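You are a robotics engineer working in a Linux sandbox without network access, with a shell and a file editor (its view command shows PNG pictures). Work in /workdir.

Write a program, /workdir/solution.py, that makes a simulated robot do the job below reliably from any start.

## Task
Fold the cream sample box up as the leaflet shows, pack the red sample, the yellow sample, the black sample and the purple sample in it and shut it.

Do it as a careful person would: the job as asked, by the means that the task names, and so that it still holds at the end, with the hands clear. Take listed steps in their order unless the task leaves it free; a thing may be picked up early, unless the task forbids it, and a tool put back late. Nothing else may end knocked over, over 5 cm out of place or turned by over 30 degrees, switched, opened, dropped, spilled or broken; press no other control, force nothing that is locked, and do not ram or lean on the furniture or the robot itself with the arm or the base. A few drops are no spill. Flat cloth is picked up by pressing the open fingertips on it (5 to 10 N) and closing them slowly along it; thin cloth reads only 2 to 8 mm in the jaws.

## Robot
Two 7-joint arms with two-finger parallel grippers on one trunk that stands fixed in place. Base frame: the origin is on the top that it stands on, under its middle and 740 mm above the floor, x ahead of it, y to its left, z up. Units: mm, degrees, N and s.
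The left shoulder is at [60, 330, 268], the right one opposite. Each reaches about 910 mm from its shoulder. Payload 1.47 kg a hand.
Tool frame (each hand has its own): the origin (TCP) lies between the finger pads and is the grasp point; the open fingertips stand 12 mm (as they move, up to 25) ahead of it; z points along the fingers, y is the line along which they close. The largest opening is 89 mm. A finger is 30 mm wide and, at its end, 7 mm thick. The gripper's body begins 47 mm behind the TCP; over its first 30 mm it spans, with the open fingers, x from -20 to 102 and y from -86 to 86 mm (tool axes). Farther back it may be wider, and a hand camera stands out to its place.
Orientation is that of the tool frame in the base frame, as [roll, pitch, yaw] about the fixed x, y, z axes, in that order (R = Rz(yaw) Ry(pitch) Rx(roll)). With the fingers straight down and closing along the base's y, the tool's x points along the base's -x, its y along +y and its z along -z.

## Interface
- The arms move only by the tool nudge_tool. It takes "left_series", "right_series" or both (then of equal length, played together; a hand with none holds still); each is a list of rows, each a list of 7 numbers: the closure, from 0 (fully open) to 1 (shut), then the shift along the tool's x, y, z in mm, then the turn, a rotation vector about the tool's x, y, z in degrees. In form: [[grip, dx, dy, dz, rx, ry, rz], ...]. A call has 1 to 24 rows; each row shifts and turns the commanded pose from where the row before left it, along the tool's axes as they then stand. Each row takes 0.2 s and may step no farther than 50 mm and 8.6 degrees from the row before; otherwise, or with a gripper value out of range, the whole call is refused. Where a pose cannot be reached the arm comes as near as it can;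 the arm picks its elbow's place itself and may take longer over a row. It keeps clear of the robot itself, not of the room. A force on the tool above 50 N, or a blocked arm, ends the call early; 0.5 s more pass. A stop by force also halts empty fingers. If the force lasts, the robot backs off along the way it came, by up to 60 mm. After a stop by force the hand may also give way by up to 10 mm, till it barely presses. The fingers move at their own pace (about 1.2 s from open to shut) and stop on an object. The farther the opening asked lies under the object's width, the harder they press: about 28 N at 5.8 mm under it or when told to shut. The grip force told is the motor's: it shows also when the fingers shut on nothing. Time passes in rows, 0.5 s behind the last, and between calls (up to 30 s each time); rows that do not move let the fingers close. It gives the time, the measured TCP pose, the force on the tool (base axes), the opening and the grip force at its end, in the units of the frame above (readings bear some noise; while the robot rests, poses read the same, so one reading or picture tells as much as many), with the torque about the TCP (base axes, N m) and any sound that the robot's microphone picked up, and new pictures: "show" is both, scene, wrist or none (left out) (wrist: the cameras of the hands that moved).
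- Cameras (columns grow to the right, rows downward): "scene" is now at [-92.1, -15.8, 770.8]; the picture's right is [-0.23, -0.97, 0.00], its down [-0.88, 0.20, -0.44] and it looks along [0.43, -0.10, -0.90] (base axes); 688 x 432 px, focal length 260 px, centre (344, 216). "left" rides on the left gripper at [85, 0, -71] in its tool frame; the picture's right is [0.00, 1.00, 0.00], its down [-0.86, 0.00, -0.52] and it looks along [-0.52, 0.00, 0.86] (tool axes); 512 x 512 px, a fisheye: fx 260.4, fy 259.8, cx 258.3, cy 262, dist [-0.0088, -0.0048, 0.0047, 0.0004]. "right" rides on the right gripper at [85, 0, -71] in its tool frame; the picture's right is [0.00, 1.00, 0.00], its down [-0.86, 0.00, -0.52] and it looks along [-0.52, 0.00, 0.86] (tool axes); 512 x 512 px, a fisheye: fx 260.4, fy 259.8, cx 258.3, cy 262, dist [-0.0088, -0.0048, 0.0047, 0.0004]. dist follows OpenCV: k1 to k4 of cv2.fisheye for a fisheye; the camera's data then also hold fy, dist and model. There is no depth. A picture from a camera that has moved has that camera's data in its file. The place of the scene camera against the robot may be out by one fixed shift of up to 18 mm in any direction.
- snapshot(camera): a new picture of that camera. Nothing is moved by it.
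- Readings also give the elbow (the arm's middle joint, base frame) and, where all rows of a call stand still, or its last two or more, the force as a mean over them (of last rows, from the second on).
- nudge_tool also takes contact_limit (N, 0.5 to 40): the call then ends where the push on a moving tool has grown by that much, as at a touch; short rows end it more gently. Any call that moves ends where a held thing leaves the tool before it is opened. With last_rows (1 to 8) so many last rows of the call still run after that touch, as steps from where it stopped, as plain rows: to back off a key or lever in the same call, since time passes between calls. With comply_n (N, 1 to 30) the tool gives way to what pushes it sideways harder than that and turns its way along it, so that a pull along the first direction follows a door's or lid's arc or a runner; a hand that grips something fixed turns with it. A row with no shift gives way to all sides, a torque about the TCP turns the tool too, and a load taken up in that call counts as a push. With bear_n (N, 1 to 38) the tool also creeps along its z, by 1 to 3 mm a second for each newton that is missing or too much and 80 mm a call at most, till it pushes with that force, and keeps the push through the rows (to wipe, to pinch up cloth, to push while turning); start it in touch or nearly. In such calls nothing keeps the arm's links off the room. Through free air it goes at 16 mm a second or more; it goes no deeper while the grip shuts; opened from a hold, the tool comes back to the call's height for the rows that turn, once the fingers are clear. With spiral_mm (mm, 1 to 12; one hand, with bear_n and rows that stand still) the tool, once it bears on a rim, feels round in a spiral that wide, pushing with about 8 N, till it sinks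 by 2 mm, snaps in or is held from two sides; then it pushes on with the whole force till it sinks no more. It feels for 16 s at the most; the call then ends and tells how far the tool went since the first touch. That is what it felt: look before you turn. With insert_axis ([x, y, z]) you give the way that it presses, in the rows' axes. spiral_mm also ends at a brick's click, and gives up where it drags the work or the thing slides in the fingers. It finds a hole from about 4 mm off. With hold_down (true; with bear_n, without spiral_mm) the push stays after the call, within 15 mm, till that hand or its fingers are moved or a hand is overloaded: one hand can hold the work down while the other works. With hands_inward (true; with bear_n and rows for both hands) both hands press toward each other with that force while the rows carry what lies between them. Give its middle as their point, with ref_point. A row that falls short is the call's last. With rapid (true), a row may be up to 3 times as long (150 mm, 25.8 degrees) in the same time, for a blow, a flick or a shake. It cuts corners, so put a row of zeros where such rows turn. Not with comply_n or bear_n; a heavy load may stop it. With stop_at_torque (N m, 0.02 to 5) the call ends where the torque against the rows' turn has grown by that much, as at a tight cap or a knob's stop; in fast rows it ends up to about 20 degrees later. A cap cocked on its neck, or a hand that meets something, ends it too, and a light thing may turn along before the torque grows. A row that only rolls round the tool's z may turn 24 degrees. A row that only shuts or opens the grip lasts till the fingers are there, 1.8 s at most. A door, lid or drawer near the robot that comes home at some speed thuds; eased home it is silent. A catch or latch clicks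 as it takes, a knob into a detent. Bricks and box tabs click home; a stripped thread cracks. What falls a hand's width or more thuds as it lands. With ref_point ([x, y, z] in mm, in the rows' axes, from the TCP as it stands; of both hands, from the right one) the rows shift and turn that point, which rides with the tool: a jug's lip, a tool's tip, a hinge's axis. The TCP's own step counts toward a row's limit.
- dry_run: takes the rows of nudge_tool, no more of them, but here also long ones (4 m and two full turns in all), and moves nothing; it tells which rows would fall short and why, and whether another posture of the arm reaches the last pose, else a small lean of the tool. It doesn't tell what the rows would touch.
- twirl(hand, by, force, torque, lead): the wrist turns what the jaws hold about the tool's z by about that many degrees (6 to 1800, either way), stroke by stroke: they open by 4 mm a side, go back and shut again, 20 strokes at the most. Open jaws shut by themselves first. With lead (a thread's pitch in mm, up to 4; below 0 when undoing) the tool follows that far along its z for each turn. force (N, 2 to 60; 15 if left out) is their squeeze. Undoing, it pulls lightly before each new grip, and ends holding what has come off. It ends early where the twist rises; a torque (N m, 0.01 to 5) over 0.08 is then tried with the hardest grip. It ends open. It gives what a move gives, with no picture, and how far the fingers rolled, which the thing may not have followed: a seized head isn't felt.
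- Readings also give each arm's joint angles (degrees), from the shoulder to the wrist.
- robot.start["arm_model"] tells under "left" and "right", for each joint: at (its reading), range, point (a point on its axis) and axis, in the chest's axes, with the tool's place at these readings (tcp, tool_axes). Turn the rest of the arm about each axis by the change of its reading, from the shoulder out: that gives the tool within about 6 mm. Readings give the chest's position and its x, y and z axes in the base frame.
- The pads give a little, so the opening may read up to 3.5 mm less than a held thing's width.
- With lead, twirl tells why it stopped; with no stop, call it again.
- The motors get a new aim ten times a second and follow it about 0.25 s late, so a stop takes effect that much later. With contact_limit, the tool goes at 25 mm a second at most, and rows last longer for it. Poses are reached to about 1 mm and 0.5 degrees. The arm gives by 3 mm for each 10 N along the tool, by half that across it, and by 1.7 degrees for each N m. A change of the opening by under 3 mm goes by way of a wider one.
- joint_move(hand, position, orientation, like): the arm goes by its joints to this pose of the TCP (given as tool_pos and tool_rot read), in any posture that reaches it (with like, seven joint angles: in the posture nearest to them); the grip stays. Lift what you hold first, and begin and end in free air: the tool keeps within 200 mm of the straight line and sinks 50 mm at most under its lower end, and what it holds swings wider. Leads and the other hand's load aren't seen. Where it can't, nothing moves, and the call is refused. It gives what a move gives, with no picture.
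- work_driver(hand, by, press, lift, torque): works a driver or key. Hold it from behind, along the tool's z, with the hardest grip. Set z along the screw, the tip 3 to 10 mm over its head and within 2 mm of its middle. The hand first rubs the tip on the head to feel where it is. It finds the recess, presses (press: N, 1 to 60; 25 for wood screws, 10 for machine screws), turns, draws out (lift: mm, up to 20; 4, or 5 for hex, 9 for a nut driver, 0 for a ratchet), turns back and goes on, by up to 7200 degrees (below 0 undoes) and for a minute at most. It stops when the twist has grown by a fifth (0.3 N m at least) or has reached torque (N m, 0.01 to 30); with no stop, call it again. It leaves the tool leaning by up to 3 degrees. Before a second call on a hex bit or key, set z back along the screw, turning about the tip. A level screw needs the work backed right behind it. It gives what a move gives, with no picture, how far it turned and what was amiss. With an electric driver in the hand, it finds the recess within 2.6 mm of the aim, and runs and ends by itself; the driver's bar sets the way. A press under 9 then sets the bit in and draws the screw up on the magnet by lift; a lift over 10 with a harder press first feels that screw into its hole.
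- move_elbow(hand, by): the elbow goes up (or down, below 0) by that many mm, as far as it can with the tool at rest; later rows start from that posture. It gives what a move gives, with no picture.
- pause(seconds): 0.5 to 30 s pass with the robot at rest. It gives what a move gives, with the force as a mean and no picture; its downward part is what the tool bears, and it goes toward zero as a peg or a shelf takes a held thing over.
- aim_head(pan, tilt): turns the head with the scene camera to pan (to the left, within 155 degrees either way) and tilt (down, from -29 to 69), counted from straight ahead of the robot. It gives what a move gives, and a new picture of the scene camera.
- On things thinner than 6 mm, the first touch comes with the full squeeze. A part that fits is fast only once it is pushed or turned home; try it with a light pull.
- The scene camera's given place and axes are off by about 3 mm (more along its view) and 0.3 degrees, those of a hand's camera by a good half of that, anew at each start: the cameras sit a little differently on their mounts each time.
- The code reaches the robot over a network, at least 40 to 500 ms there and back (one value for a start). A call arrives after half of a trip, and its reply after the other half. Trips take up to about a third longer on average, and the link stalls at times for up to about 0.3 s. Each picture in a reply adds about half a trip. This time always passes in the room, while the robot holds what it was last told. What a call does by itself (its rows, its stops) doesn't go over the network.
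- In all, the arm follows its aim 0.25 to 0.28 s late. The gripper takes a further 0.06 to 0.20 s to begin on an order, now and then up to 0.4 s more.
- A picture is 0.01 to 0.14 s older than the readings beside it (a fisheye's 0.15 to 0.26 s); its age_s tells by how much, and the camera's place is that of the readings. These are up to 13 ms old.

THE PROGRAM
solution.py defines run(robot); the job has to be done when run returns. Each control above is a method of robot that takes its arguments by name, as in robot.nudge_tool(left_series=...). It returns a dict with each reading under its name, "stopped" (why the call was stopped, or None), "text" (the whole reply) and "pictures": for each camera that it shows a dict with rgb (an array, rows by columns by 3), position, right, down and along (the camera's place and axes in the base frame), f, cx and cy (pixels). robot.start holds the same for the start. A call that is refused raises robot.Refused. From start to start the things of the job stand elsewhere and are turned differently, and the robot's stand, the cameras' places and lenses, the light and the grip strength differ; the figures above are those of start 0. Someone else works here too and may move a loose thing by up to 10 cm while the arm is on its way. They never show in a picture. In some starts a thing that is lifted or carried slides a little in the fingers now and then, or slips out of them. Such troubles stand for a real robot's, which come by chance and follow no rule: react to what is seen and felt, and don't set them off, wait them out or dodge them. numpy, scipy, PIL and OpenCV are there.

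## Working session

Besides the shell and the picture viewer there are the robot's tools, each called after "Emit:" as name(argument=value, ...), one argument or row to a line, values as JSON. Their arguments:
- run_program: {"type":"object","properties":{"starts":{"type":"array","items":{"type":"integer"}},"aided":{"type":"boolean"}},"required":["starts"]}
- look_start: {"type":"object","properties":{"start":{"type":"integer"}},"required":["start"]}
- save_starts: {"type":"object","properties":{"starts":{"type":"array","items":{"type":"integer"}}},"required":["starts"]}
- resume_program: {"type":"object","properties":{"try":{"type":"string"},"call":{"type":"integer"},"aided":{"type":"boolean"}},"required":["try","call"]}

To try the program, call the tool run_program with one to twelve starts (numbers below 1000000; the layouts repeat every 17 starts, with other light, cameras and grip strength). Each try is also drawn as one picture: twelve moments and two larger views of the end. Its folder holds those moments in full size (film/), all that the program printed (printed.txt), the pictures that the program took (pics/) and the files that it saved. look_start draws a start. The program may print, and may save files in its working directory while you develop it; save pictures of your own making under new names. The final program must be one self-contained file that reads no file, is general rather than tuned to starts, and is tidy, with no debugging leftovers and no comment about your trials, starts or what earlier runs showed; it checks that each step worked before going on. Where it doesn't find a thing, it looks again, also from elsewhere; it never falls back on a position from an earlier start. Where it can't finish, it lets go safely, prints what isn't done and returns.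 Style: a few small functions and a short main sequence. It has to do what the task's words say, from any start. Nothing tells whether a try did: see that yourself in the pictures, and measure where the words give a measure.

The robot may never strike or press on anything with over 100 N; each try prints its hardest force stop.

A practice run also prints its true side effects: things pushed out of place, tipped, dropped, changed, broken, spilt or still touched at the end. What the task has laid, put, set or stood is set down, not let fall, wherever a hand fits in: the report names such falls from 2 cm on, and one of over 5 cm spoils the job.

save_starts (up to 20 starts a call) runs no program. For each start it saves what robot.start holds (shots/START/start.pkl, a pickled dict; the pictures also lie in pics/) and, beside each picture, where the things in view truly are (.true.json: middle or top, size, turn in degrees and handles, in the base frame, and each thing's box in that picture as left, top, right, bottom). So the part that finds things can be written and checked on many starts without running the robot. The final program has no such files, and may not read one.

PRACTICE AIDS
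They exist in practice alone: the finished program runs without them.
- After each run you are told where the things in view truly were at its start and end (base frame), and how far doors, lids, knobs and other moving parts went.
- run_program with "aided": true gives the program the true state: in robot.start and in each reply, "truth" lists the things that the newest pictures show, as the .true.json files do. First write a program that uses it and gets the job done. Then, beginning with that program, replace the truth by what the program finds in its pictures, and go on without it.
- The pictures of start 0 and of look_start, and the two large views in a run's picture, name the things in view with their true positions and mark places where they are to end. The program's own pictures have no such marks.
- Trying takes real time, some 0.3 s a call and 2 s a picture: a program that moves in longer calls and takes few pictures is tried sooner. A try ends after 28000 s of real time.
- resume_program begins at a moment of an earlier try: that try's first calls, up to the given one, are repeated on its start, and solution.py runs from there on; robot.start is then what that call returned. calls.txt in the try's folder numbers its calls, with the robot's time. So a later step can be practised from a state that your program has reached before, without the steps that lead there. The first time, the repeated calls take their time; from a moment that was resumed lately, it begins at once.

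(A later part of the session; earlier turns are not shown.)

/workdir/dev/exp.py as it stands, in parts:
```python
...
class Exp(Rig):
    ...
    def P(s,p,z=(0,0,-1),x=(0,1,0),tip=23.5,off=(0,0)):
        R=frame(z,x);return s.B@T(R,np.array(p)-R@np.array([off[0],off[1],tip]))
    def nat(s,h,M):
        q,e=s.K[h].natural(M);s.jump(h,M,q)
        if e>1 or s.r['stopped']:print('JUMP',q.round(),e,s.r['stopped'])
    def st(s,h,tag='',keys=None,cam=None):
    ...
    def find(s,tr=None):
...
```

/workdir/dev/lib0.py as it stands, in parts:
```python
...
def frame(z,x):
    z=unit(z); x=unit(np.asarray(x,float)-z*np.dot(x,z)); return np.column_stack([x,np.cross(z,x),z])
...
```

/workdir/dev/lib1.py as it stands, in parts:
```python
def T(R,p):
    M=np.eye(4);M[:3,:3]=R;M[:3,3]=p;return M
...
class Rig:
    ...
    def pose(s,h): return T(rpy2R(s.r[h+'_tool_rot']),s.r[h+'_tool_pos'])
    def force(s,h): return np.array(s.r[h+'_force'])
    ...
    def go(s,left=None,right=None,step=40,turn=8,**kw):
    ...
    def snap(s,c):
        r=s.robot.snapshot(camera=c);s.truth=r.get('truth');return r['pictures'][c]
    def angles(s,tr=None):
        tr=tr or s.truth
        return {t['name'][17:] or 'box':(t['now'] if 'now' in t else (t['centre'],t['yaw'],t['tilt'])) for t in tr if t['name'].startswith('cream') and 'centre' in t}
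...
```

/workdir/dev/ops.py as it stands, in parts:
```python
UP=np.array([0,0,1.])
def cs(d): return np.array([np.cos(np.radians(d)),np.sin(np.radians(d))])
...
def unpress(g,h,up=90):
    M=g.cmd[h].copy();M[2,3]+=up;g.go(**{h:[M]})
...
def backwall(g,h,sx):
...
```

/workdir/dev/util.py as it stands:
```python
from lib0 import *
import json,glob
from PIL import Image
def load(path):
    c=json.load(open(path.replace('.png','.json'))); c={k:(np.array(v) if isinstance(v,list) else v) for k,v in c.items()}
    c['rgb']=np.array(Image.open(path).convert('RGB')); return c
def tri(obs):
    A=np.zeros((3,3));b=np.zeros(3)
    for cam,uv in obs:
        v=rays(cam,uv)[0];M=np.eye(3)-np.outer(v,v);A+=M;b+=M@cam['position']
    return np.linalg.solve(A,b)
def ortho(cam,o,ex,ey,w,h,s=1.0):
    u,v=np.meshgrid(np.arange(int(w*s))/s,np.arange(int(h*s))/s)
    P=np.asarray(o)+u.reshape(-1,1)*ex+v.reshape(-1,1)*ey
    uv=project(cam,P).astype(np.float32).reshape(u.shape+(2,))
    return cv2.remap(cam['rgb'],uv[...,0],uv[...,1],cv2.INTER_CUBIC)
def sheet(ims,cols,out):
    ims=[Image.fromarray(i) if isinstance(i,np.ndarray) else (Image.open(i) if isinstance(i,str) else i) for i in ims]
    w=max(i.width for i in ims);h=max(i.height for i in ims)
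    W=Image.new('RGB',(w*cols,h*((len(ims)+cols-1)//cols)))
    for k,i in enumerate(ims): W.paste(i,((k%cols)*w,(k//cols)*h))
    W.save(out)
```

Emit:
run_program(
  starts=[13],
  aided=true,
)

```text
start 13: the program ran to its end; ended at 114 s after 100 calls; force stops 5, the hardest at 50 N; side effects: none; picture: runs/072_start13/film.png
truly, at the start (base frame, mm): cream sample box middle [196.0, 4.0, 2.0], turned 85.0 degrees; red sample middle [314.0, 256.0, 18.0], turned 155.0 degrees; cream sample box inside top [194.0, 4.0, 3.0], turned 85.0 degrees; yellow sample middle [245.0, 289.0, 18.0], turned 155.0 degrees; black sample middle [282.0, 188.0, 18.0], turned 155.0 degrees; purple sample middle [213.0, 220.0, 18.0], turned 155.0 degrees; cream sample box inner wall middle [336.0, -9.0, 2.0], turned to 0.0 degrees (shut 90.0, open 0.0); cream sample box wall top middle [311.0, -7.0, 2.0], turned to -0.0 degrees (shut 90.0, open 0.0); cream sample box front wall middle [285.0, -5.0, 2.0], turned to -0.0 degrees (shut 90.0, open 0.0); cream sample box right front ear middle [297.0, 104.0, 2.0], turned to -0.0 degrees (shut 90.0, open 0.0); cream sample box left front ear middle [277.0, -113.0, 2.0], turned to -0.0 degrees (shut 90.0, open 0.0); cream sample box right side middle [206.0, 112.0, 2.0], turned to 0.0 degrees (shut 90.0, open 0.0); folded blue work t-shirt middle [162.0, 714.0, 29.0], turned 91.0 degrees; sample board middle [263.0, 238.0, 4.0], turned 155.0 degrees; folded blue work t-shirt middle [144.0, 709.0, 9.0], turned 89.0 degrees; cream sample box left side middle [186.0, -105.0, 2.0], turned to 0.0 degrees (shut 90.0, open 0.0)
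truly, at the end (base frame, mm): cream sample box middle [177.0, -26.0, 2.0], turned 74.0 degrees; red sample middle [316.0, 271.0, 18.0], turned 160.0 degrees; cream sample box inside top [175.0, -26.0, 3.0], turned 74.0 degrees; yellow sample middle [244.0, 297.0, 18.0], turned 161.0 degrees; black sample middle [290.0, 199.0, 18.0], turned 160.0 degrees; purple sample middle [219.0, 225.0, 18.0], turned 161.0 degrees; cream sample box back wall middle [91.0, -2.0, 2.0], turned to 0.0 degrees (shut 90.0, open 0.0); cream sample box front wall middle [262.0, -51.0, 2.0], turned to 0.0 degrees (shut 90.0, open 0.0); cream sample box right side middle [207.0, 78.0, 2.0], turned to 0.4 degrees (shut 90.0, open 0.0); cream sample box left side middle [146.0, -131.0, 2.0], turned to 0.4 degrees (shut 90.0, open 0.0); cream sample box wall top middle [287.0, -58.0, 2.0], turned to 0.0 degrees (shut 90.0, open 0.0); cream sample box right back ear middle [122.0, 103.0, 2.0], turned to 0.3 degrees (shut 90.0, open 0.0); cream sample box inner wall middle [312.0, -65.0, 2.0], turned to 0.0 degrees (shut 90.0, open 0.0); cream sample box right front ear middle [295.0, 53.0, 2.0], turned to 0.3 degrees (shut 90.0, open 0.0); cream sample box left back ear middle [61.0, -107.0, 2.0], turned to 0.4 degrees (shut 90.0, open 0.0); cream sample box left front ear middle [235.0, -157.0, 2.0], turned to 0.0 degrees (shut 90.0, open 0.0)
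truly, parts that move: cream sample box inner wall turns from 90 (shut) to 0 (open) degrees: 0 at the start, 0 to 0 on the way, 0 at the end; cream sample box wall top turns from 90 (shut) to 0 (open) degrees: -0 at the start, -0 to -0 on the way, 0 at the end; cream sample box front wall turns from 90 (shut) to 0 (open) degrees: -0 at the start, -0 to 0.2 on the way, 0 at the end; cream sample box right front ear turns from 90 (shut) to 0 (open) degrees: -0 at the start, -0 to 0.3 on the way, 0.3 at the end; cream sample box left front ear turns from 90 (shut) to 0 (open) degrees: -0 at the start, -0 to -0 on the way, 0 at the end; cream sample box right side turns from 90 (shut) to 0 (open) degrees: 0 at the start, 0 to 0.4 on the way, 0.4 at the end; cream sample box left side turns from 90 (shut) to 0 (open) degrees: 0 at the start, 0 to 0.4 on the way, 0.4 at the end; cream sample box right back ear turns from 90 (shut) to 0 (open) degrees: 0 at the start, 0 to 0.3 on the way, 0.3 at the end
4 10 (80, 0) [63.2  5.   0. ] [-2.9 -2.8 10. ] [-4.4 -2.  11.2] 6.8
4 10 (0, -70) [  4.2 -53.2  -1.8] [-1.1 -3.4  8.9] [-0.4  2.9  8.6] 6.6
4 10 (-80, 0) [-64.4   4.   -1.6] [-1.8 -1.7 10.1] [4.  0.4 7.9] 6.9
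4 10 (0, 70) [ 2.  56.4  2.1] [ 0.  -1.   7.1] [ 0.6 -4.1  9.5] 6.6
7 12 (80, 0) [64.4  1.8 -0.3] [-3.3 -3.7 12.7] [-3.2 -0.5 10.8] 5.5
7 12 (0, -70) [  3.  -54.6  -2.8] [-1.7 -2.4 11.3] [-1.5  4.8 12.2] 4.8
7 12 (-80, 0) [-64.8   4.6  -1.3] [-3.5 -3.9 12.8] [ 4.6  0.1 11.2] 5.2
7 12 (0, 70) [ 3.  56.6  2.8] [-4.1 -2.4 11.8] [ 0.6 -4.1 12.1] 5.0
stopped in row 10 (right hand): the force on the tool passed its limit at 50 N (the readings are from after the stop); the commanded pose is now the measured one
7 20 (80, 0) [44.4  3.8 -0.9] [-2.5 -5.4 19.1] [ 0.7 -1.3  0.2] 4.7
stopped in row 7 (right hand): the force on the tool passed its limit at 50 N (the readings are from after the stop); the commanded pose is now the measured one
7 20 (0, -70) [  3.  -24.   -0.7] [-4.  -6.  20.7] [-0.5 -0.4  1. ] 4.2
7 20 (-80, 0) [-67.   5.  -2.] [-5.4 -6.9 21. ] [ 7.4 -1.1 18.6] 5.3
stopped in row 3 (right hand): the force on the tool passed its limit at 50 N (the readings are from after the stop); the commanded pose is now the measured one
7 20 (0, 70) [1. 5. 0.] [-3.9 -5.7 18.8] [-0.1  0.   0.8] 3.3
stopped in row 7 (right hand): the force on the tool passed its limit at 50 N (the readings are from after the stop); the commanded pose is now the measured one
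12 15 (80, 0) [48.   4.2  0. ] [-0.4 -3.4 13.8] [0.  0.1 1.5] 4.2
12 15 (0, -70) [  4.  -55.2  -2.2] [-3.1 -2.8 15.1] [-0.8  5.8 14.6] 4.1
12 15 (-80, 0) [-65.    4.6  -2.1] [-2.1 -3.  13.2] [ 4.5  0.3 11.6] 4.4
stopped in row 2 (right hand): the force on the tool passed its limit at 50 N (the readings are from after the stop); the commanded pose is now the measured one
12 15 (0, 70) [2.  5.6 0.2] [-0.5 -4.  13.9] [ 0.  -0.1  1.2] 3.3
```

```bash
cd /workdir/dev
cat >> ops.py <<'E'
def press(g,h,p,z,x,n=28):
    M=lambda d:g.P((p[0],p[1],d),z,x)
    g.go(**{h:[M(90)]});z0=3+15*abs(frame(z,x)[2,0])+5*abs(frame(z,x)[2,1]);g.go(**{h:[M(z0+4)]});d=min(6,n/4)
    for i in range(4):
        g.go(**{h:[M(z0-d)]},step=2);f=g.force(h)[2]
        if f>n-3:break
        d+=min(5,(n-f)/max(2,f/d))
    g.st(h,'press',['box'])
def lift1(g,h,o,u,L,k,N=10,top=56,b=-5,tilt=0):
    o=np.array([o[0],o[1],1.5]);u3=np.array([u[0],u[1],0.]);ub=g.B[:3,:3]@u3
    Q=lambda a,b:g.P(o+u3*a+UP*b,-UP-u3*np.tan(np.radians(tilt)),u3,24.0,(-15,0))
    g.go(**{h:[(Q(L+10,40),1),Q(L+10,5)]})
    d=6
    for n in range(4):
        g.go(**{h:([Q(L+10,-1),Q(L+10,b/2-0.5),Q(L+9,b)] if n==0 else [])+[Q(L-d,b)]},step=5)
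        f=g.force(h)@ub;sh=(g.pose(h)-Q(L,-2))[:3,3]@ub
        print('seek',round(d,1),round(f,1),round(sh,1),g.force(h)[2],(g.pose(h)-Q(L,-1.5))[2,3].round(1))
        if f>N-1 or n==3:break
        d+=min(6,(N+0.5-f)/1.6)
    g.B=g.B.copy();g.B[:3,3]+=ub*sh;i=d+sh
    path=[Q(*((L-np.interp(d,[0,30,56],[i,i,2]))*cs(d)+[0,np.interp(d,[0,6],[b,-1.5])])) for d in np.r_[np.arange(0,min(top,30)+1,3),np.arange(36,top+1,5)]]
    g.go(**{h:path},step=6);g.st(h,'pass1',k)
    return Q
def fold3(g,h,o,u,L,k,over=160,m=12,dwell=5,deep=2,N=10,top=56):
    for t in range(3):
        Q=lift1(g,h,o,u,L,k,N,top)
        if np.linalg.norm(g.force(h))>1.5:break
        g.go(**{h:[Q(L+10,50)]})
    E=lambda a:Q(*(L*cs(a)+1.5*cs(a-90)-[0,m]))
    A=lambda a,o=1.5:Q(*((L-m)*cs(a)+o*cs(a-90)))
    g.go(**{h:[Q(L*0.85,L*0.8),Q(L+3,L*0.6),Q(L+3,2)]},step=20);g.st(h,'back',k)
    g.go(**{h:[E(a) for a in(24,33,41,51,61,72,83)]+[A(a) for a in np.arange(96,over,12)]+[A(over,1.5-deep)]},step=10);g.st(h,'over',k)
    g.r=g.robot.pause(seconds=dwell);g.st(h,'max',k)
    g.go(**{h:[A(a,3) for a in np.linspace(over,0.6*over-15,5)[1:]]+[Q(L*0.8,L+20)]},step=20);g.st(h,'rest',k,cam=h)
E
cat > t1.py <<'E'
def run(robot):
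    g=Exp(robot);g.snap('scene');g.find(g.truth);P=g.P;X=(1,0,0);Y=(0,1,0);h='right'
    g.grip['right']=1;g.grip['left']=1;Z=(0,0.25,-1)
    g.go(left=[P((-60,135,100),(0.15,-0.1,-1),(-1,0,0))]);press(g,'left',(0,148),Z,(-1,0,0))
    g.find();g.nat(h,P((0,297,70),(0,0,-1),Y))
    fold3(g,h,(0,234.1),(0,1),37.5,['lid'],over=103,m=12,dwell=3,deep=0)
    if g.angles().get('lid flap',0)<30:return
    unpress(g,'left');g.nat('left',P((-145,188,110),(0,0,-1),(-1,0,0)))
    Z=(-0.15,0,-1)
    g.go(right=[P((0,260,100),(0,0,-1),Y)]);g.nat('right',P((35,185,100),Z,X));press(g,'right',(35,185),Z,X)
    g.snap('scene');g.find(g.truth)
    fold3(g,'left',(-82,188),(-1,0),37.5,['lid'],over=151,deep=1,m=14)
    unpress(g,'right');g.go(right=[P((100,230,130),(0,0,-1),X)]);g.go(left=[P((-110,150,120),(0,0,-1),(-1,0,0))])
    press(g,'left',(-30,-14),(0.25,0.05,-1),(-1,0,0),18);g.snap('scene');g.find(g.truth)
    backwall(g,h,1)
    g.go(right=[(P((100,240,220),(0,0,-1),Y),1)])
    unpress(g,'left',8);g.go(left=[g.cmd['left']]*4,bear_n=9)
    M=g.pose('left');M[0,3]+=65;g.go(left=[M],step=6,bear_n=9);g.st('left','drag',['box'])
    unpress(g,'left');g.A('end')
E
./mk
```

```text
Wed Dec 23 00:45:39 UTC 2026
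```

Emit:
resume_program(
  try="055_start7",
  call=330,
  aided=true,
)

```text
start 7: the program ran to its end; ended at 703 s after 62 calls; force stops 0; side effects: none; picture: runs/073_start7/film.png
truly, at the start (base frame, mm): cream sample box middle [163.0, 130.0, 2.0], turned -98.0 degrees; red sample middle [189.0, -238.0, 18.0], turned -11.0 degrees; cream sample box inside top [165.0, 130.0, 3.0], turned -98.0 degrees; yellow sample middle [264.0, -252.0, 18.0], turned -11.0 degrees; black sample middle [203.0, -163.0, 18.0], turned -11.0 degrees; purple sample middle [278.0, -177.0, 18.0], turned -11.0 degrees; blue work t-shirt middle [592.0, -533.0, 48.0], its own corners (two of the hem, then the upper outer ends) [[498.0, -541.0, 8.0], [602.0, -513.0, 6.0], [512.0, -662.0, 16.0], [523.0, -473.0, 5.0]], the middle of its top edge [703.0, -565.0, 8.0], 12% lying open; cream sample box lid flap middle [413.0, 94.0, 2.0], turned to 0.0 degrees (shut 90.0, open 0.0); cream sample box right lid wing middle [324.0, 8.0, 2.0], turned to 0.0 degrees (shut 90.0, open 0.0); cream sample box lid middle [335.0, 106.0, 2.0], turned to -0.0 degrees (shut 90.0, open 0.0); white laundry tub middle [600.0, -555.0, 45.0], turned -90.0 degrees; cream sample box left lid wing middle [351.0, 203.0, 2.0], turned to 0.0 degrees (shut 90.0, open 0.0); cream sample box right back ear middle [236.0, 10.0, 2.0], turned to 0.0 degrees (shut 90.0, open 0.0); cream sample box back wall middle [252.0, 118.0, 2.0], turned to -0.0 degrees (shut 90.0, open 0.0); cream sample box left back ear middle [266.0, 225.0, 2.0], turned to 0.0 degrees (shut 90.0, open 0.0); folded blue work t-shirt middle [189.0, -564.0, 29.0], turned -89.0 degrees
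truly, at the end (base frame, mm): cream sample box middle [361.0, 60.0, 2.0], turned -99.0 degrees; red sample middle [189.0, -238.0, 18.0], turned -11.0 degrees; cream sample box inside top [363.0, 59.0, 3.0], turned -99.0 degrees; yellow sample middle [264.0, -252.0, 18.0], turned -11.0 degrees; black sample middle [203.0, -163.0, 18.0], turned -11.0 degrees; purple sample middle [278.0, -177.0, 18.0], turned -11.0 degrees; cream sample box wall top middle [298.0, 69.0, 47.0], turned to 83.9 degrees (shut 90.0, open 0.0); cream sample box left side middle [374.0, 146.0, 24.0], turned to 88.8 degrees (shut 90.0, open 0.0); cream sample box inner wall middle [302.0, 69.0, 25.0], turned to 95.2 degrees (shut 90.0, open 0.0); cream sample box left back ear middle [432.0, 111.0, 24.0], turned to 91.1 degrees (shut 90.0, open 0.0); cream sample box front wall middle [295.0, 70.0, 24.0], turned to 89.4 degrees (shut 90.0, open 0.0); cream sample box back wall middle [444.0, 47.0, 16.0], turned to 38.8 degrees (shut 90.0, open 0.0); cream sample box lid flap middle [555.0, 30.0, 124.0], turned to 58.2 degrees (shut 90.0, open 0.0); cream sample box right back ear middle [413.0, -11.0, 24.0], turned to 92.2 degrees (shut 90.0, open 0.0); cream sample box right side middle [348.0, -26.0, 24.0], turned to 88.9 degrees (shut 90.0, open 0.0); cream sample box left lid wing middle [514.0, 120.0, 83.0], turned to 88.3 degrees (shut 90.0, open 0.0)
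truly, parts that move: cream sample box lid flap turns from 90 (shut) to 0 (open) degrees: 0 at the start, 0 to 104.3 on the way, 58.2 at the end; cream sample box right lid wing turns from 90 (shut) to 0 (open) degrees: 0 at the start, 0 to 89.9 on the way, 85.9 at the end; cream sample box lid turns from 90 (shut) to 0 (open) degrees: -0 at the start, -1.3 to 10.6 on the way, -0.4 at the end; cream sample box left lid wing turns from 90 (shut) to 0 (open) degrees: 0 at the start, 0 to 151.2 on the way, 88.3 at the end; cream sample box right back ear turns from 90 (shut) to 0 (open) degrees: 0 at the start, 0 to 92.4 on the way, 92.2 at the end; cream sample box back wall turns from 90 (shut) to 0 (open) degrees: -0 at the start, -0.2 to 90.6 on the way, 38.8 at the end; cream sample box left back ear turns from 90 (shut) to 0 (open) degrees: 0 at the start, 0 to 91.2 on the way, 91.1 at the end; cream sample box left side turns from 90 (shut) to 0 (open) degrees: 88.9 at the start, 88.8 to 88.9 on the way, 88.8 at the end
press l [  1.5 150.4   3.4] e [ 1.4  2.3 12.5] F [-6.7 -8.7 28.6] b=([305.0, 62.0, 2.0], -96.0, 0) 
seek 6 9.2 -0.0 3.8 0.5
pass1 r [ -0.2 269.2  29.7] e [0. 0. 0.] F [0.7 0.6 0.4] llw=0.6 l=0.1 lf=15.0 rlw=85.9 
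seek 6 7.4 -1.1 3.0 0.6
seek 8.0 9.3 -1.3 3.2 0.7
pass1 r [  1.1 270.1  27.9] e [ 1.1  1.1 -2. ] F [-0.3  4.3 -1.1] llw=0.6 l=0.2 lf=61.4 rlw=85.9 
back r [ -1.2 290.2   4.6] e [0. 0. 0.] F [ 0.6 -0.7  0.3] llw=0.6 l=0.1 lf=28.1 rlw=85.9 
over r [  1.8 246.7  27.1] e [ 1.8  1.8 -0.1] F [-0.8  5.1 -1.3] llw=0.6 l=0.2 lf=103.6 rlw=85.9 
max r [  1.8 246.4  27.1] e [ 1.8  1.5 -0.1] F [-0.4  3.9 -0.9] llw=0.6 l=0.2 lf=104.3 rlw=85.9 
rest r [  0.6 278.9  59.1] e [0. 0. 0.] F [-0.3  0.1 -0.1] llw=0.6 l=0.1 lf=58.4 rlw=85.9 
press r [ 33.  187.3   5.3] e [-2.1  2.1 15.4] F [ 6.6 -7.7 26.3] b=([307.0, 64.0, 2.0], -96.0, 0) 
seek 6 10.7 -1.2 8.8 0.4
pass1 l [-121.4  188.6   29.9] e [-4.4  0.5 -0. ] F [-9.6 -1.2  4.3] llw=48.6 l=0.1 lf=58.3 rlw=85.8 
back l [-136.9  188.1    3.6] e [0. 0. 0.] F [ 0.  -0.1  0.1] llw=20.3 l=0.1 lf=58.3 rlw=85.8 
over l [-77.7 188.9  15.4] e [-0.9  1.   1.6] F [-2.3  0.   2.9] llw=150.4 l=0.1 lf=58.3 rlw=85.8 
max l [-77.6 188.9  15.1] e [-0.8  1.   1.3] F [-2.7  0.6  2.1] llw=151.2 l=0.1 lf=58.3 rlw=85.8 
rest l [-126.6  188.7   59.8] e [0. 0. 0.] F [0.7 1.  0.2] llw=88.4 l=0.1 lf=58.3 rlw=85.8 
press l [-29.7 -13.4   6.8] e [0.4 0.4 5.6] F [-0.9 -6.9 22.2] b=([307.0, 63.0, 2.0], -97.0, 0) 
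pinch r [ 82.4 179.   20.4] e [0. 0. 0.] F [-0.9 -0.1 -0.4] bw=0.1 l=-0.0 lf=58.3 rlw=89.9 
max r [ 83.8  47.4 112.8] e [1.6 1.7 0.3] F [2.2 3.5 2.4] bw=90.6 l=-1.3 lf=58.3 rlw=89.2 
rest r [ 82.5 128.7 157.3] e [0. 0. 0.] F [ 0.1  0.8 -1. ] bw=42.3 lf=58.3 rlw=85.9 
drag l [-35.8  51.    7. ] e [0. 0. 0.] F [ 1.4 -3.1  6.9] b=([361.0, 59.0, 2.0], -99.0, 0) 
end ([361.0, 60.0, 2.0], -99.0, 0) bw=39 fw=89 iw=95 lbe=91 llw=88 ls=89 lf=58 rbe=92 rs=89 wt=84
```

```bash
cd /workdir/dev
cp t1.py t_prep.py
cat > t1.py <<'E'
def run(robot):
    g=Exp(robot);g.snap('scene');g.find(g.truth);P=g.P;X=(1,0,0);Y=(0,1,0);h='right'
    g.grip['right']=1;g.grip['left']=1;k=['lid','back w','box']
    def A(p,t=28): return P((0,p[0],p[1]),(0,np.sin(np.radians(t)),-np.cos(np.radians(t))),(0,-1,0),24,(-15,0))
    def Bh(p,t=0): return P((0,p[0],p[1]),(0,-np.sin(np.radians(t)),-np.cos(np.radians(t))),Y,24,(-15,0))
    lid=lambda be,ph,r:np.array([66.5,1.5])+45.1*cs(be)+r*cs(ph)+1.5*cs(ph-90)
    flap=lambda ph,f,r=20,d=0:np.array([66.5,46.5])+122.5*cs(ph)+r*cs(ph+f)+(1.5-d)*cs(ph+f-90)
    def S(t):
        g.st('right',t,k,cam='scene');g.st('left','    ',[])
    g.nat('left',A((-80,110)));g.go(left=[A((-74,25))],step=25);g.go(left=[A((-68.5,25))],step=4)
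    K=lambda be,ph:lid(be,ph,124)-[0,18]
    g.nat(h,Bh(K(33,31)+[0,90]));g.go(right=[Bh(K(33,31))])
    g.go(right=[Bh(K(be,ph)) for be,ph in((42,44),(50,55),(60,70),(68,85))],step=12);S('85')
    g.go(right=[Bh(lid(70,92,60),5)]+[Bh(lid(be,ph,60),t) for be,ph,t in((80,110,5),(88,125,8),(92,140,12),(93,148,15),(93,154,15))],step=10);S('154')
    g.go(left=[A((-95,40)),A((-95,90),20),A(flap(154,58,20,-14),12)],step=20);g.go(left=[A(flap(155,58),12)],step=6);S('touch')
    g.go(right=[Bh((25,85),12),Bh((70,85),5),Bh((86,60),0),Bh((86,30),0)],step=15);S('off')
    g.go(right=[Bh((69,30))],step=6);S('behind')
    for ph,f,d in((157,72,1),(158,87,3),(159,102,4),(162,101,4),(165,98,4),(167,95,4)):
        g.go(left=[A(flap(ph,f,20,d),12)],step=3);S(f'{ph}/{f}')
    g.go(left=[A(flap(167,95,20,-10)+[0,3],12)],step=4);S('free')
    g.go(left=[A((-62,85),12),A((-25,85),0)],step=15);g.go(left=[A((-25,60),0)],step=6);S('top')
    g.go(left=[A((-25,50),0)],step=3);S('50')
    g.go(left=[A((-25,46),0)],step=2);S('46')
    g.r=robot.pause(seconds=5);g.go(left=[A((-25,110),0)],step=10);S('up')
    g.go(right=[Bh((90,30)),Bh((90,120))],step=10);S('clear')
    robot.pause(seconds=15);g.A('end');g.snap('left');g.snap('right')
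E
./mk
```

```text
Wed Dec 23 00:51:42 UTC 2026
```

Emit:
resume_program(
  try="073_start7",
  call=392,
  aided=true,
)

```text
start 7: the program ran to its end; ended at 783 s after 47 calls; force stops 0; side effects: none; picture: runs/074_start7/film.png
truly, at the start (base frame, mm): cream sample box middle [163.0, 130.0, 2.0], turned -98.0 degrees; red sample middle [189.0, -238.0, 18.0], turned -11.0 degrees; cream sample box inside top [165.0, 130.0, 3.0], turned -98.0 degrees; yellow sample middle [264.0, -252.0, 18.0], turned -11.0 degrees; black sample middle [203.0, -163.0, 18.0], turned -11.0 degrees; purple sample middle [278.0, -177.0, 18.0], turned -11.0 degrees; blue work t-shirt middle [592.0, -533.0, 48.0], its own corners (two of the hem, then the upper outer ends) [[498.0, -541.0, 8.0], [602.0, -513.0, 6.0], [512.0, -662.0, 16.0], [523.0, -473.0, 5.0]], the middle of its top edge [703.0, -565.0, 8.0], 12% lying open; cream sample box lid flap middle [413.0, 94.0, 2.0], turned to 0.0 degrees (shut 90.0, open 0.0); cream sample box right lid wing middle [324.0, 8.0, 2.0], turned to 0.0 degrees (shut 90.0, open 0.0); cream sample box lid middle [335.0, 106.0, 2.0], turned to -0.0 degrees (shut 90.0, open 0.0); white laundry tub middle [600.0, -555.0, 45.0], turned -90.0 degrees; cream sample box left lid wing middle [351.0, 203.0, 2.0], turned to 0.0 degrees (shut 90.0, open 0.0); cream sample box right back ear middle [236.0, 10.0, 2.0], turned to 0.0 degrees (shut 90.0, open 0.0); cream sample box back wall middle [252.0, 118.0, 2.0], turned to -0.0 degrees (shut 90.0, open 0.0); cream sample box left back ear middle [266.0, 225.0, 2.0], turned to 0.0 degrees (shut 90.0, open 0.0); folded blue work t-shirt middle [189.0, -564.0, 29.0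], turned -89.0 degrees
truly, at the end (base frame, mm): cream sample box middle [331.0, 64.0, 2.0], turned -99.0 degrees; red sample middle [189.0, -238.0, 18.0], turned -11.0 degrees; cream sample box inside top [332.0, 64.0, 3.0], turned -99.0 degrees; yellow sample middle [264.0, -252.0, 18.0], turned -11.0 degrees; black sample middle [203.0, -163.0, 18.0], turned -11.0 degrees; purple sample middle [278.0, -177.0, 18.0], turned -11.0 degrees; cream sample box lid middle [419.0, 51.0, 98.0], turned to 44.0 degrees (shut 90.0, open 0.0); cream sample box lid flap middle [398.0, 54.0, 168.0], turned to 55.3 degrees (shut 90.0, open 0.0); cream sample box wall top middle [268.0, 74.0, 47.0], turned to 83.8 degrees (shut 90.0, open 0.0); cream sample box left lid wing middle [415.0, 135.0, 99.0], turned to 88.3 degrees (shut 90.0, open 0.0); cream sample box right lid wing middle [390.0, -29.0, 99.0], turned to 85.9 degrees (shut 90.0, open 0.0); cream sample box inner wall middle [272.0, 73.0, 25.0], turned to 95.3 degrees (shut 90.0, open 0.0); cream sample box front wall middle [265.0, 74.0, 24.0], turned to 89.4 degrees (shut 90.0, open 0.0); cream sample box back wall middle [411.0, 52.0, 19.0], turned to 51.3 degrees (shut 90.0, open 0.0); cream sample box right side middle [318.0, -22.0, 24.0], turned to 88.8 degrees (shut 90.0, open 0.0); cream sample box left side middle [344.0, 150.0, 24.0], turned to 88.8 degrees (shut 90.0, open 0.0)
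truly, parts that move: cream sample box lid flap turns from 90 (shut) to 0 (open) degrees: 0 at the start, 0 to 105.8 on the way, 55.3 at the end; cream sample box right lid wing turns from 90 (shut) to 0 (open) degrees: 0 at the start, 0 to 89.9 on the way, 85.9 at the end; cream sample box lid turns from 90 (shut) to 0 (open) degrees: -0 at the start, -1.3 to 77.5 on the way, 44 at the end; cream sample box left lid wing turns from 90 (shut) to 0 (open) degrees: 0 at the start, 0 to 151.2 on the way, 88.3 at the end; cream sample box right back ear turns from 90 (shut) to 0 (open) degrees: 0 at the start, 0 to 92.4 on the way, 89 at the end; cream sample box back wall turns from 90 (shut) to 0 (open) degrees: -0 at the start, -0.2 to 90.6 on the way, 51.3 at the end; cream sample box left back ear turns from 90 (shut) to 0 (open) degrees: 0 at the start, 0 to 91.3 on the way, 89.4 at the end; cream sample box left side turns from 90 (shut) to 0 (open) degrees: 88.9 at the start, 88.8 to 88.9 on the way, 88.8 at the end
behind r [ 0.1 83.8 29.9] e [0. 0. 0.] F [ 0.1 -0.3 -0.1] bw=90.6 b=([362.0, 60.0, 2.0], -98.0, 0) l=64.0 lf=61.4 
     l [  0.4 -76.3  86.6] e [ 0.1 -0.1  0.1] F [-0.  -0.4  0.8]  
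157/72 r [-0.1 84.5 29.7] e [-0.2  0.8 -0.2] F [0.2 0.9 0.3] bw=90.2 b=([363.0, 60.0, 2.0], -99.0, 0) l=67.1 lf=72.7 
     l [ -0.4 -74.6  77. ] e [0. 0. 0.] F [ 0.4 -0.9  0.8]  
158/87 r [-0.1 84.9 29.7] e [-0.2  1.1 -0.2] F [-0.7  2.  -0.4] bw=89.8 b=([363.0, 60.0, 2.0], -99.0, 0) l=68.5 lf=92.0 
     l [ -0.  -69.2  71.4] e [ 0.  -0.3  0.4] F [-0.4 -2.6  2.1]  
159/102 r [ 0.3 85.6 29.9] e [0.2 1.9 0. ] F [-0.5  3.6 -0.5] bw=89.5 b=([363.0, 60.0, 2.0], -98.0, 0) l=69.7 lf=104.8 
     l [  0.6 -64.3  67.5] e [ 0.6 -1.1 -0.1] F [-0.4 -4.5  1. ]  
162/101 r [ 0.4 85.5 29.9] e [0.3 1.8 0. ] F [0.5 2.9 0.8] bw=89.9 b=([363.0, 60.0, 2.0], -98.0, 0) l=72.4 lf=105.8 
     l [  0.6 -64.9  61.1] e [ 0.7 -0.3 -0.5] F [ 0.8 -4.   1.4]  
165/98 r [ 0.4 85.6 29.9] e [0.3 1.8 0. ] F [-0.1  3.2 -0.2] bw=90.0 b=([363.0, 60.0, 2.0], -98.0, 0) l=74.9 lf=103.8 
     l [  1.1 -66.5  55.3] e [ 1.1  0.  -0.1] F [-0.5 -3.   1.4]  
167/95 r [ 0.3 85.5 29.9] e [0.3 1.7 0. ] F [ 0.2  4.2 -0.8] bw=90.1 b=([363.0, 60.0, 2.0], -98.0, 0) l=77.5 lf=101.2 
     l [  1.2 -68.   50. ] e [ 1.3 -0.1 -1.3] F [ 0.1 -2.   1.6]  
free r [-0.2 83.5 29.3] e [-0.3 -0.2 -0.6] F [ 0.1  0.  -0.2] bw=86.0 b=([358.0, 61.0, 2.0], -98.0, 0) l=76.4 lf=78.0 
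     l [  0.6 -81.5  55.7] e [0. 0. 0.] F [-0.6 -1.6  0.5]  
top r [-0.3 83.6 29.4] e [-0.4 -0.1 -0.5] F [0.3 0.7 1.1] bw=60.1 b=([337.0, 64.0, 2.0], -99.0, 0) l=51.7 lf=74.7 
     l [ -0.2 -40.8  60. ] e [0. 0. 0.] F [-1.  -0.7  0.3]  
50 r [-0.2 83.6 29.4] e [-0.3 -0.  -0.5] F [ 0.   0.5 -0.3] bw=59.0 b=([337.0, 64.0, 2.0], -99.0, 0) l=53.1 lf=84.8 
     l [  0.1 -39.8  51.5] e [0. 0. 0.] F [-0.6 -1.   0.4]  
46 r [-0.2 84.2 29.5] e [-0.3  0.5 -0.4] F [ 0.4  2.4 -0.2] bw=55.3 b=([337.0, 63.0, 2.0], -99.0, 0) l=57.6 lf=84.2 
     l [  0.5 -39.4  46.8] e [0.6 0.6 0.3] F [-0.1 -1.9  2. ]  
up r [-0.2 83.8 29.6] e [-0.3  0.1 -0.3] F [-0.2  0.1  0.7] bw=57.0 b=([331.0, 64.0, 2.0], -99.0, 0) llw=88.3 l=52.4 lf=55.3 rlw=85.9 
     l [ -0.2 -39.1 109.4] e [0. 0. 0.] F [-0.5  0.1 -0.2]  
clear r [ -0.6 105.5 120.5] e [0. 0. 0.] F [-0.6  0.   0.9] bw=51.3 b=([331.0, 64.0, 2.0], -99.0, 0) llw=88.3 l=44.0 lf=55.3 rlw=85.9 
     l [ -0.1 -39.1 109.4] e [0.1 0.  0. ] F [-0.1  0.8 -0.1]  
end ([331.0, 64.0, 2.0], -99.0, 0) bw=51 fw=89 iw=95 lfe=90 llw=88 l=44 lf=55 rfe=90 rlw=86 wt=84
```

```bash
cd /workdir; cat $(ls -d runs/* | tail -1)/printed.txt
```

```text
85 r [  0.6 110.5 149.7] e [0. 0. 0.] F [ 0.2 -0.2  0.7] b=([362.0, 60.0, 3.0], -98.0, 1) llw=88.3 l=4.3 lf=58.2 rlw=85.8 
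     l [ -1.3 -82.   18.8] e [ 0.  -0.2  0. ] F [ 0.2 -0.4 -0.4]  
154 r [-0.7 25.4 71.6] e [0. 0. 0.] F [0.6 0.8 0.6] bw=90.6 b=([361.0, 60.0, 2.0], -98.0, 0) llw=88.3 l=63.6 lf=58.2 rlw=86.7 
     l [ -1.2 -82.1  18.9] e [ 0.  -0.3  0.1] F [ 0.6 -1.3  0.3]  
touch r [-0.6 25.5 71.4] e [ 0.2  0.1 -0.2] F [-0.   0.7  0.9] bw=90.6 b=([362.0, 60.0, 2.0], -98.0, 0) llw=88.3 l=64.1 lf=61.4 rlw=86.7 
     l [  0.2 -76.2  86.5] e [0. 0. 0.] F [-0.4 -0.4  0.9]  
off r [ -0.1 101.7  30.7] e [0. 0. 0.] F [0.6 0.7 0.6] bw=90.6 b=([362.0, 60.0, 2.0], -98.0, 0) l=63.9 lf=61.4 
     l [  0.4 -76.3  86.7] e [ 0.1 -0.1  0.2] F [-0.9 -0.2  1.7]  
behind r [ 0.1 83.8 29.9] e [0. 0. 0.] F [ 0.1 -0.3 -0.1] bw=90.6 b=([362.0, 60.0, 2.0], -98.0, 0) l=64.0 lf=61.4 
     l [  0.4 -76.3  86.6] e [ 0.1 -0.1  0.1] F [-0.  -0.4  0.8]  
157/72 r [-0.1 84.5 29.7] e [-0.2  0.8 -0.2] F [0.2 0.9 0.3] bw=90.2 b=([363.0, 60.0, 2.0], -99.0, 0) l=67.1 lf=72.7 
     l [ -0.4 -74.6  77. ] e [0. 0. 0.] F [ 0.4 -0.9  0.8]  
158/87 r [-0.1 84.9 29.7] e [-0.2  1.1 -0.2] F [-0.7  2.  -0.4] bw=89.8 b=([363.0, 60.0, 2.0], -99.0, 0) l=68.5 lf=92.0 
     l [ -0.  -69.2  71.4] e [ 0.  -0.3  0.4] F [-0.4 -2.6  2.1]  
159/102 r [ 0.3 85.6 29.9] e [0.2 1.9 0. ] F [-0.5  3.6 -0.5] bw=89.5 b=([363.0, 60.0, 2.0], -98.0, 0) l=69.7 lf=104.8 
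     l [  0.6 -64.3  67.5] e [ 0.6 -1.1 -0.1] F [-0.4 -4.5  1. ]  
162/101 r [ 0.4 85.5 29.9] e [0.3 1.8 0. ] F [0.5 2.9 0.8] bw=89.9 b=([363.0, 60.0, 2.0], -98.0, 0) l=72.4 lf=105.8 
     l [  0.6 -64.9  61.1] e [ 0.7 -0.3 -0.5] F [ 0.8 -4.   1.4]  
165/98 r [ 0.4 85.6 29.9] e [0.3 1.8 0. ] F [-0.1  3.2 -0.2] bw=90.0 b=([363.0, 60.0, 2.0], -98.0, 0) l=74.9 lf=103.8 
     l [  1.1 -66.5  55.3] e [ 1.1  0.  -0.1] F [-0.5 -3.   1.4]  
167/95 r [ 0.3 85.5 29.9] e [0.3 1.7 0. ] F [ 0.2  4.2 -0.8] bw=90.1 b=([363.0, 60.0, 2.0], -98.0, 0) l=77.5 lf=101.2 
     l [  1.2 -68.   50. ] e [ 1.3 -0.1 -1.3] F [ 0.1 -2.   1.6]  
free r [-0.2 83.5 29.3] e [-0.3 -0.2 -0.6] F [ 0.1  0.  -0.2] bw=86.0 b=([358.0, 61.0, 2.0], -98.0, 0) l=76.4 lf=78.0 
     l [  0.6 -81.5  55.7] e [0. 0. 0.] F [-0.6 -1.6  0.5]  
top r [-0.3 83.6 29.4] e [-0.4 -0.1 -0.5] F [0.3 0.7 1.1] bw=60.1 b=([337.0, 64.0, 2.0], -99.0, 0) l=51.7 lf=74.7 
     l [ -0.2 -40.8  60. ] e [0. 0. 0.] F [-1.  -0.7  0.3]  
50 r [-0.2 83.6 29.4] e [-0.3 -0.  -0.5] F [ 0.   0.5 -0.3] bw=59.0 b=([337.0, 64.0, 2.0], -99.0, 0) l=53.1 lf=84.8 
     l [  0.1 -39.8  51.5] e [0. 0. 0.] F [-0.6 -1.   0.4]  
46 r [-0.2 84.2 29.5] e [-0.3  0.5 -0.4] F [ 0.4  2.4 -0.2] bw=55.3 b=([337.0, 63.0, 2.0], -99.0, 0) l=57.6 lf=84.2 
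     l [  0.5 -39.4  46.8] e [0.6 0.6 0.3] F [-0.1 -1.9  2. ]  
up r [-0.2 83.8 29.6] e [-0.3  0.1 -0.3] F [-0.2  0.1  0.7] bw=57.0 b=([331.0, 64.0, 2.0], -99.0, 0) llw=88.3 l=52.4 lf=55.3 rlw=85.9 
     l [ -0.2 -39.1 109.4] e [0. 0. 0.] F [-0.5  0.1 -0.2]  
clear r [ -0.6 105.5 120.5] e [0. 0. 0.] F [-0.6  0.   0.9] bw=51.3 b=([331.0, 64.0, 2.0], -99.0, 0) llw=88.3 l=44.0 lf=55.3 rlw=85.9 
     l [ -0.1 -39.1 109.4] e [0.1 0.  0. ] F [-0.1  0.8 -0.1]  
end ([331.0, 64.0, 2.0], -99.0, 0) bw=51 fw=89 iw=95 lfe=90 llw=88 l=44 lf=55 rfe=90 rlw=86 wt=84
```

```bash
cd /workdir/dev
cat > t1.py <<'E'
def run(robot):
    g=Exp(robot);g.snap('scene');g.find(g.truth);P=g.P;X=(1,0,0);Y=(0,1,0);h='right'
    g.grip['right']=1;g.grip['left']=1;k=['lid','back w','box']
    def A(p,t=28): return P((0,p[0],p[1]),(0,np.sin(np.radians(t)),-np.cos(np.radians(t))),(0,-1,0),24,(-15,0))
    def Bh(p,t=0): return P((0,p[0],p[1]),(0,-np.sin(np.radians(t)),-np.cos(np.radians(t))),Y,24,(-15,0))
    lid=lambda be,ph,r:np.array([66.5,1.5])+45.1*cs(be)+r*cs(ph)+1.5*cs(ph-90)
    flap=lambda ph,f,r=20,d=0:np.array([66.5,46.5])+122.5*cs(ph)+r*cs(ph+f)+(1.5-d)*cs(ph+f-90)
    On=lambda ph,d=5:Bh(lid(90,ph,20)-[0,d],180-ph)
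    def S(t):
        g.snap('scene');a=g.angles();print(t,g.r['time'],a['box'][0][:2],[a.get(n) for n in('back wall','lid','lid flap')],*[(g.B[:3,:3].T@g.force(h)).round(1) for h in('left','right')],[l for l in g.r['text'].split('\n') if 'heard' in l])
    g.nat('left',A((-80,110)));g.go(left=[A((-74,25))],step=25);g.go(left=[A((-68.5,25))],step=4)
    K=lambda be,ph:lid(be,ph,124)-[0,18]
    g.nat(h,Bh(K(33,31)+[0,90]));g.go(right=[Bh(K(33,31))])
    g.go(right=[Bh(K(be,ph)) for be,ph in((42,44),(50,55),(60,70),(68,85))]+[Bh(lid(70,92,60),5)]+[Bh(lid(be,ph,r),t) for be,ph,r,t in((80,110,60,5),(88,125,50,10),(90,138,35,18),(90,148,25,24))],step=10);S('148')
    g.go(right=[On(154,0),On(154)],step=2.5,turn=3);S('154')
    g.go(left=[A((-95,40)),A((-95,90),20),A(flap(154,58,20,-14),12)],step=20);g.go(left=[A(flap(155,58),12)],step=6);S('touch')
    for ph,f,d in((156,72,1),(157,87,2),(158,100,3),(162,98,3),(165,96,3),(167,94,3)):
        g.go(left=[A(flap(ph,f,20,d),12)],right=[On(ph)],step=3);S(f'{ph}/{f}')
    g.go(left=[A(flap(167,95,20,-10)+[0,3],12)],step=4);S('free')
    g.go(right=[On(173),On(180),On(183)],step=2,turn=2);S('183')
    g.go(left=[A((-62,85),12),A((-30,85),12)],step=15);g.go(left=[A((-30,60),12)],step=6);S('top')
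    g.go(left=[A((-30,52),12)],step=3);S('52')
    g.r=robot.pause(seconds=5);g.go(left=[A((-30,110),12)],step=10);S('up')
    g.go(right=[On(180,-3),On(180,-60)],step=4);S('clear')
    for i in range(4): robot.pause(seconds=10);S('wait')
    g.A('end');g.snap('left');g.snap('right')
E
./mk
```

```text
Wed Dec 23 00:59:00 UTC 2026
```

Emit:
resume_program(
  try="073_start7",
  call=392,
  aided=true,
)

```text
start 7: the program ran to its end; ended at 811 s after 51 calls; force stops 0; side effects: none; picture: runs/075_start7/film.png
truly, at the start (base frame, mm): cream sample box middle [163.0, 130.0, 2.0], turned -98.0 degrees; red sample middle [189.0, -238.0, 18.0], turned -11.0 degrees; cream sample box inside top [165.0, 130.0, 3.0], turned -98.0 degrees; yellow sample middle [264.0, -252.0, 18.0], turned -11.0 degrees; black sample middle [203.0, -163.0, 18.0], turned -11.0 degrees; purple sample middle [278.0, -177.0, 18.0], turned -11.0 degrees; blue work t-shirt middle [592.0, -533.0, 48.0], its own corners (two of the hem, then the upper outer ends) [[498.0, -541.0, 8.0], [602.0, -513.0, 6.0], [512.0, -662.0, 16.0], [523.0, -473.0, 5.0]], the middle of its top edge [703.0, -565.0, 8.0], 12% lying open; cream sample box lid flap middle [413.0, 94.0, 2.0], turned to 0.0 degrees (shut 90.0, open 0.0); cream sample box right lid wing middle [324.0, 8.0, 2.0], turned to 0.0 degrees (shut 90.0, open 0.0); cream sample box lid middle [335.0, 106.0, 2.0], turned to -0.0 degrees (shut 90.0, open 0.0); white laundry tub middle [600.0, -555.0, 45.0], turned -90.0 degrees; cream sample box left lid wing middle [351.0, 203.0, 2.0], turned to 0.0 degrees (shut 90.0, open 0.0); cream sample box right back ear middle [236.0, 10.0, 2.0], turned to 0.0 degrees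 (shut 90.0, open 0.0); cream sample box back wall middle [252.0, 118.0, 2.0], turned to -0.0 degrees (shut 90.0, open 0.0); cream sample box left back ear middle [266.0, 225.0, 2.0], turned to 0.0 degrees (shut 90.0, open 0.0); folded blue work t-shirt middle [189.0, -564.0, 29.0], turned -89.0 degrees
truly, at the end (base frame, mm): red sample middle [189.0, -238.0, 18.0], turned -11.0 degrees; yellow sample middle [264.0, -252.0, 18.0], turned -11.0 degrees; black sample middle [203.0, -163.0, 18.0], turned -11.0 degrees; purple sample middle [278.0, -177.0, 18.0], turned -11.0 degrees; cream sample box wall top middle [296.0, 69.0, 47.0], turned to 83.8 degrees (shut 90.0, open 0.0); cream sample box lid middle [365.0, 59.0, 45.0], turned to 93.8 degrees (shut 90.0, open 0.0); cream sample box lid flap middle [304.0, 68.0, 26.0], turned to 85.9 degrees (shut 90.0, open 0.0); cream sample box inner wall middle [299.0, 69.0, 25.0], turned to 95.3 degrees (shut 90.0, open 0.0); cream sample box front wall middle [292.0, 70.0, 24.0], turned to 89.4 degrees (shut 90.0, open 0.0); cream sample box back wall middle [425.0, 50.0, 24.0], turned to 87.5 degrees (shut 90.0, open 0.0); cream sample box right lid wing middle [351.0, -23.0, 28.0], turned to 87.6 degrees (shut 90.0, open 0.0); cream sample box left side middle [371.0, 146.0, 24.0], turned to 89.3 degrees (shut 90.0, open 0.0); cream sample box right side middle [346.0, -26.0, 24.0], turned to 89.3 degrees (shut 90.0, open 0.0); sample board middle [234.0, -207.0, 4.0], turned -11.0 degrees
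truly, parts that move: cream sample box lid flap turns from 90 (shut) to 0 (open) degrees: 0 at the start, 0 to 101.1 on the way, 85.9 at the end; cream sample box right lid wing turns from 90 (shut) to 0 (open) degrees: 0 at the start, 0 to 87.6 on the way, 87.6 at the end; cream sample box lid turns from 90 (shut) to 0 (open) degrees: -0 at the start, -0.8 to 93.8 on the way, 93.8 at the end; cream sample box left lid wing turns from 90 (shut) to 0 (open) degrees: 0 at the start, 0 to 88.3 on the way, 88.3 at the end; cream sample box right back ear turns from 90 (shut) to 0 (open) degrees: 0 at the start, 0 to 92.2 on the way, 90.4 at the end; cream sample box back wall turns from 90 (shut) to 0 (open) degrees: -0 at the start, -0 to 90.6 on the way, 87.5 at the end; cream sample box left back ear turns from 90 (shut) to 0 (open) degrees: 0 at the start, 0 to 91.1 on the way, 89.4 at the end; cream sample box wall top turns from 90 (shut) to 0 (open) degrees: 83.9 at the start, 83.8 to 83.9 on the way, 83.8 at the end
148 722.3 [361.0, 61.0] [90.6, 53.0, 58.1] [ 0.1 -1.3  0. ] [0.1 1.2 6.2] []
154 724.5 [361.0, 61.0] [90.6, 62.6, 58.1] [-0.5 -2.   0.6] [ 2.3  0.6 10.4] []
touch 728.5 [361.0, 61.0] [90.5, 63.3, 63.2] [ 0.4 -0.4  1.1] [ 0.8 -0.3  9.1] []
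156/72 730.3 [361.0, 61.0] [90.0, 66.9, 72.4] [ 1.3 -1.3  1.2] [-0.4  0.9  9.9] []
157/87 732.1 [361.0, 61.0] [88.2, 70.1, 87.7] [-0.1 -3.4  2.4] [-1.2  2.   8.6] []
158/100 734.0 [361.0, 61.0] [87.9, 71.3, 101.1] [-1.7 -4.8  1.8] [-0.3  3.4  9.1] []
162/98 736.0 [361.0, 61.0] [87.7, 75.6, 99.3] [ 0.8 -4.1  0.6] [-0.6  4.   7.5] []
165/96 737.8 [361.0, 61.0] [88.0, 78.1, 98.2] [ 0.5 -2.4  1.7] [-1.9  3.3  5.7] []
167/94 739.4 [361.0, 61.0] [87.8, 80.3, 95.8] [ 1.6 -3.4  1.7] [-0.5  3.7  7.9] []
free 741.5 [361.0, 61.0] [88.6, 79.4, 95.0] [ 0.1 -0.3  0.1] [-0.1  2.8  7. ] []
183 744.5 [361.0, 61.0] [88.7, 91.1, 88.7] [-0.6 -0.1  0.9] [0.8 1.1 9.5] []
top 749.3 [361.0, 61.0] [88.7, 91.9, 88.0] [ 0.3 -0.7  0.2] [0.2 1.3 9.2] []
52 751.1 [361.0, 61.0] [88.6, 92.1, 87.8] [-1.   1.5  0.2] [0.5 0.6 9.2] []
up 759.5 [360.0, 61.0] [88.5, 92.7, 87.1] [-1.1  0.4 -1. ] [0.8 1.1 9. ] []
clear 764.3 [359.0, 60.0] [87.5, 93.8, 85.9] [-0.   0.1  0.1] [-0.2 -0.3  0.1] []
wait 764.3 [359.0, 60.0] [87.5, 93.8, 85.9] [-0.   0.1  0.1] [-0.2 -0.3  0.1] []
wait 764.3 [359.0, 60.0] [87.5, 93.8, 85.9] [-0.   0.1  0.1] [-0.2 -0.3  0.1] []
wait 764.3 [359.0, 60.0] [87.5, 93.8, 85.9] [-0.   0.1  0.1] [-0.2 -0.3  0.1] []
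wait 764.3 [359.0, 60.0] [87.5, 93.8, 85.9] [-0.   0.1  0.1] [-0.2 -0.3  0.1] []
end ([359.0, 60.0, 2.0], -98.0, 0) bw=88 fw=89 iw=95 lbe=89 llw=88 l=94 lf=86 rbe=90 rlw=88 wt=84
```

```bash
cd /workdir/dev; cp t1.py t_close.py
cd ../runs/075_start7; ls pics | tail -3; python3 -c "
import sys;sys.path.insert(0,'/workdir/dev')
from util import *
f=sorted(glob.glob('pics/*left.png'))[-1];r=sorted(glob.glob('pics/*right.png'))[-1]
sheet([f,r,'../071_start4/pics/'+sorted(__import__('os').listdir('../071_start4/pics'))[-1]],3,'/tmp/a.png')"; ls ../071_start4/pics
```

```text
499_left.png
500_right.json
500_right.png
000_left.json
000_left.png
000_right.json
000_right.png
000_scene.json
000_scene.png
001_scene.json
001_scene.png
006_scene.json
006_scene.png
007_left.json
007_left.png
008_right.json
008_right.png
012_left.json
012_left.png
014_left.json
014_left.png
```

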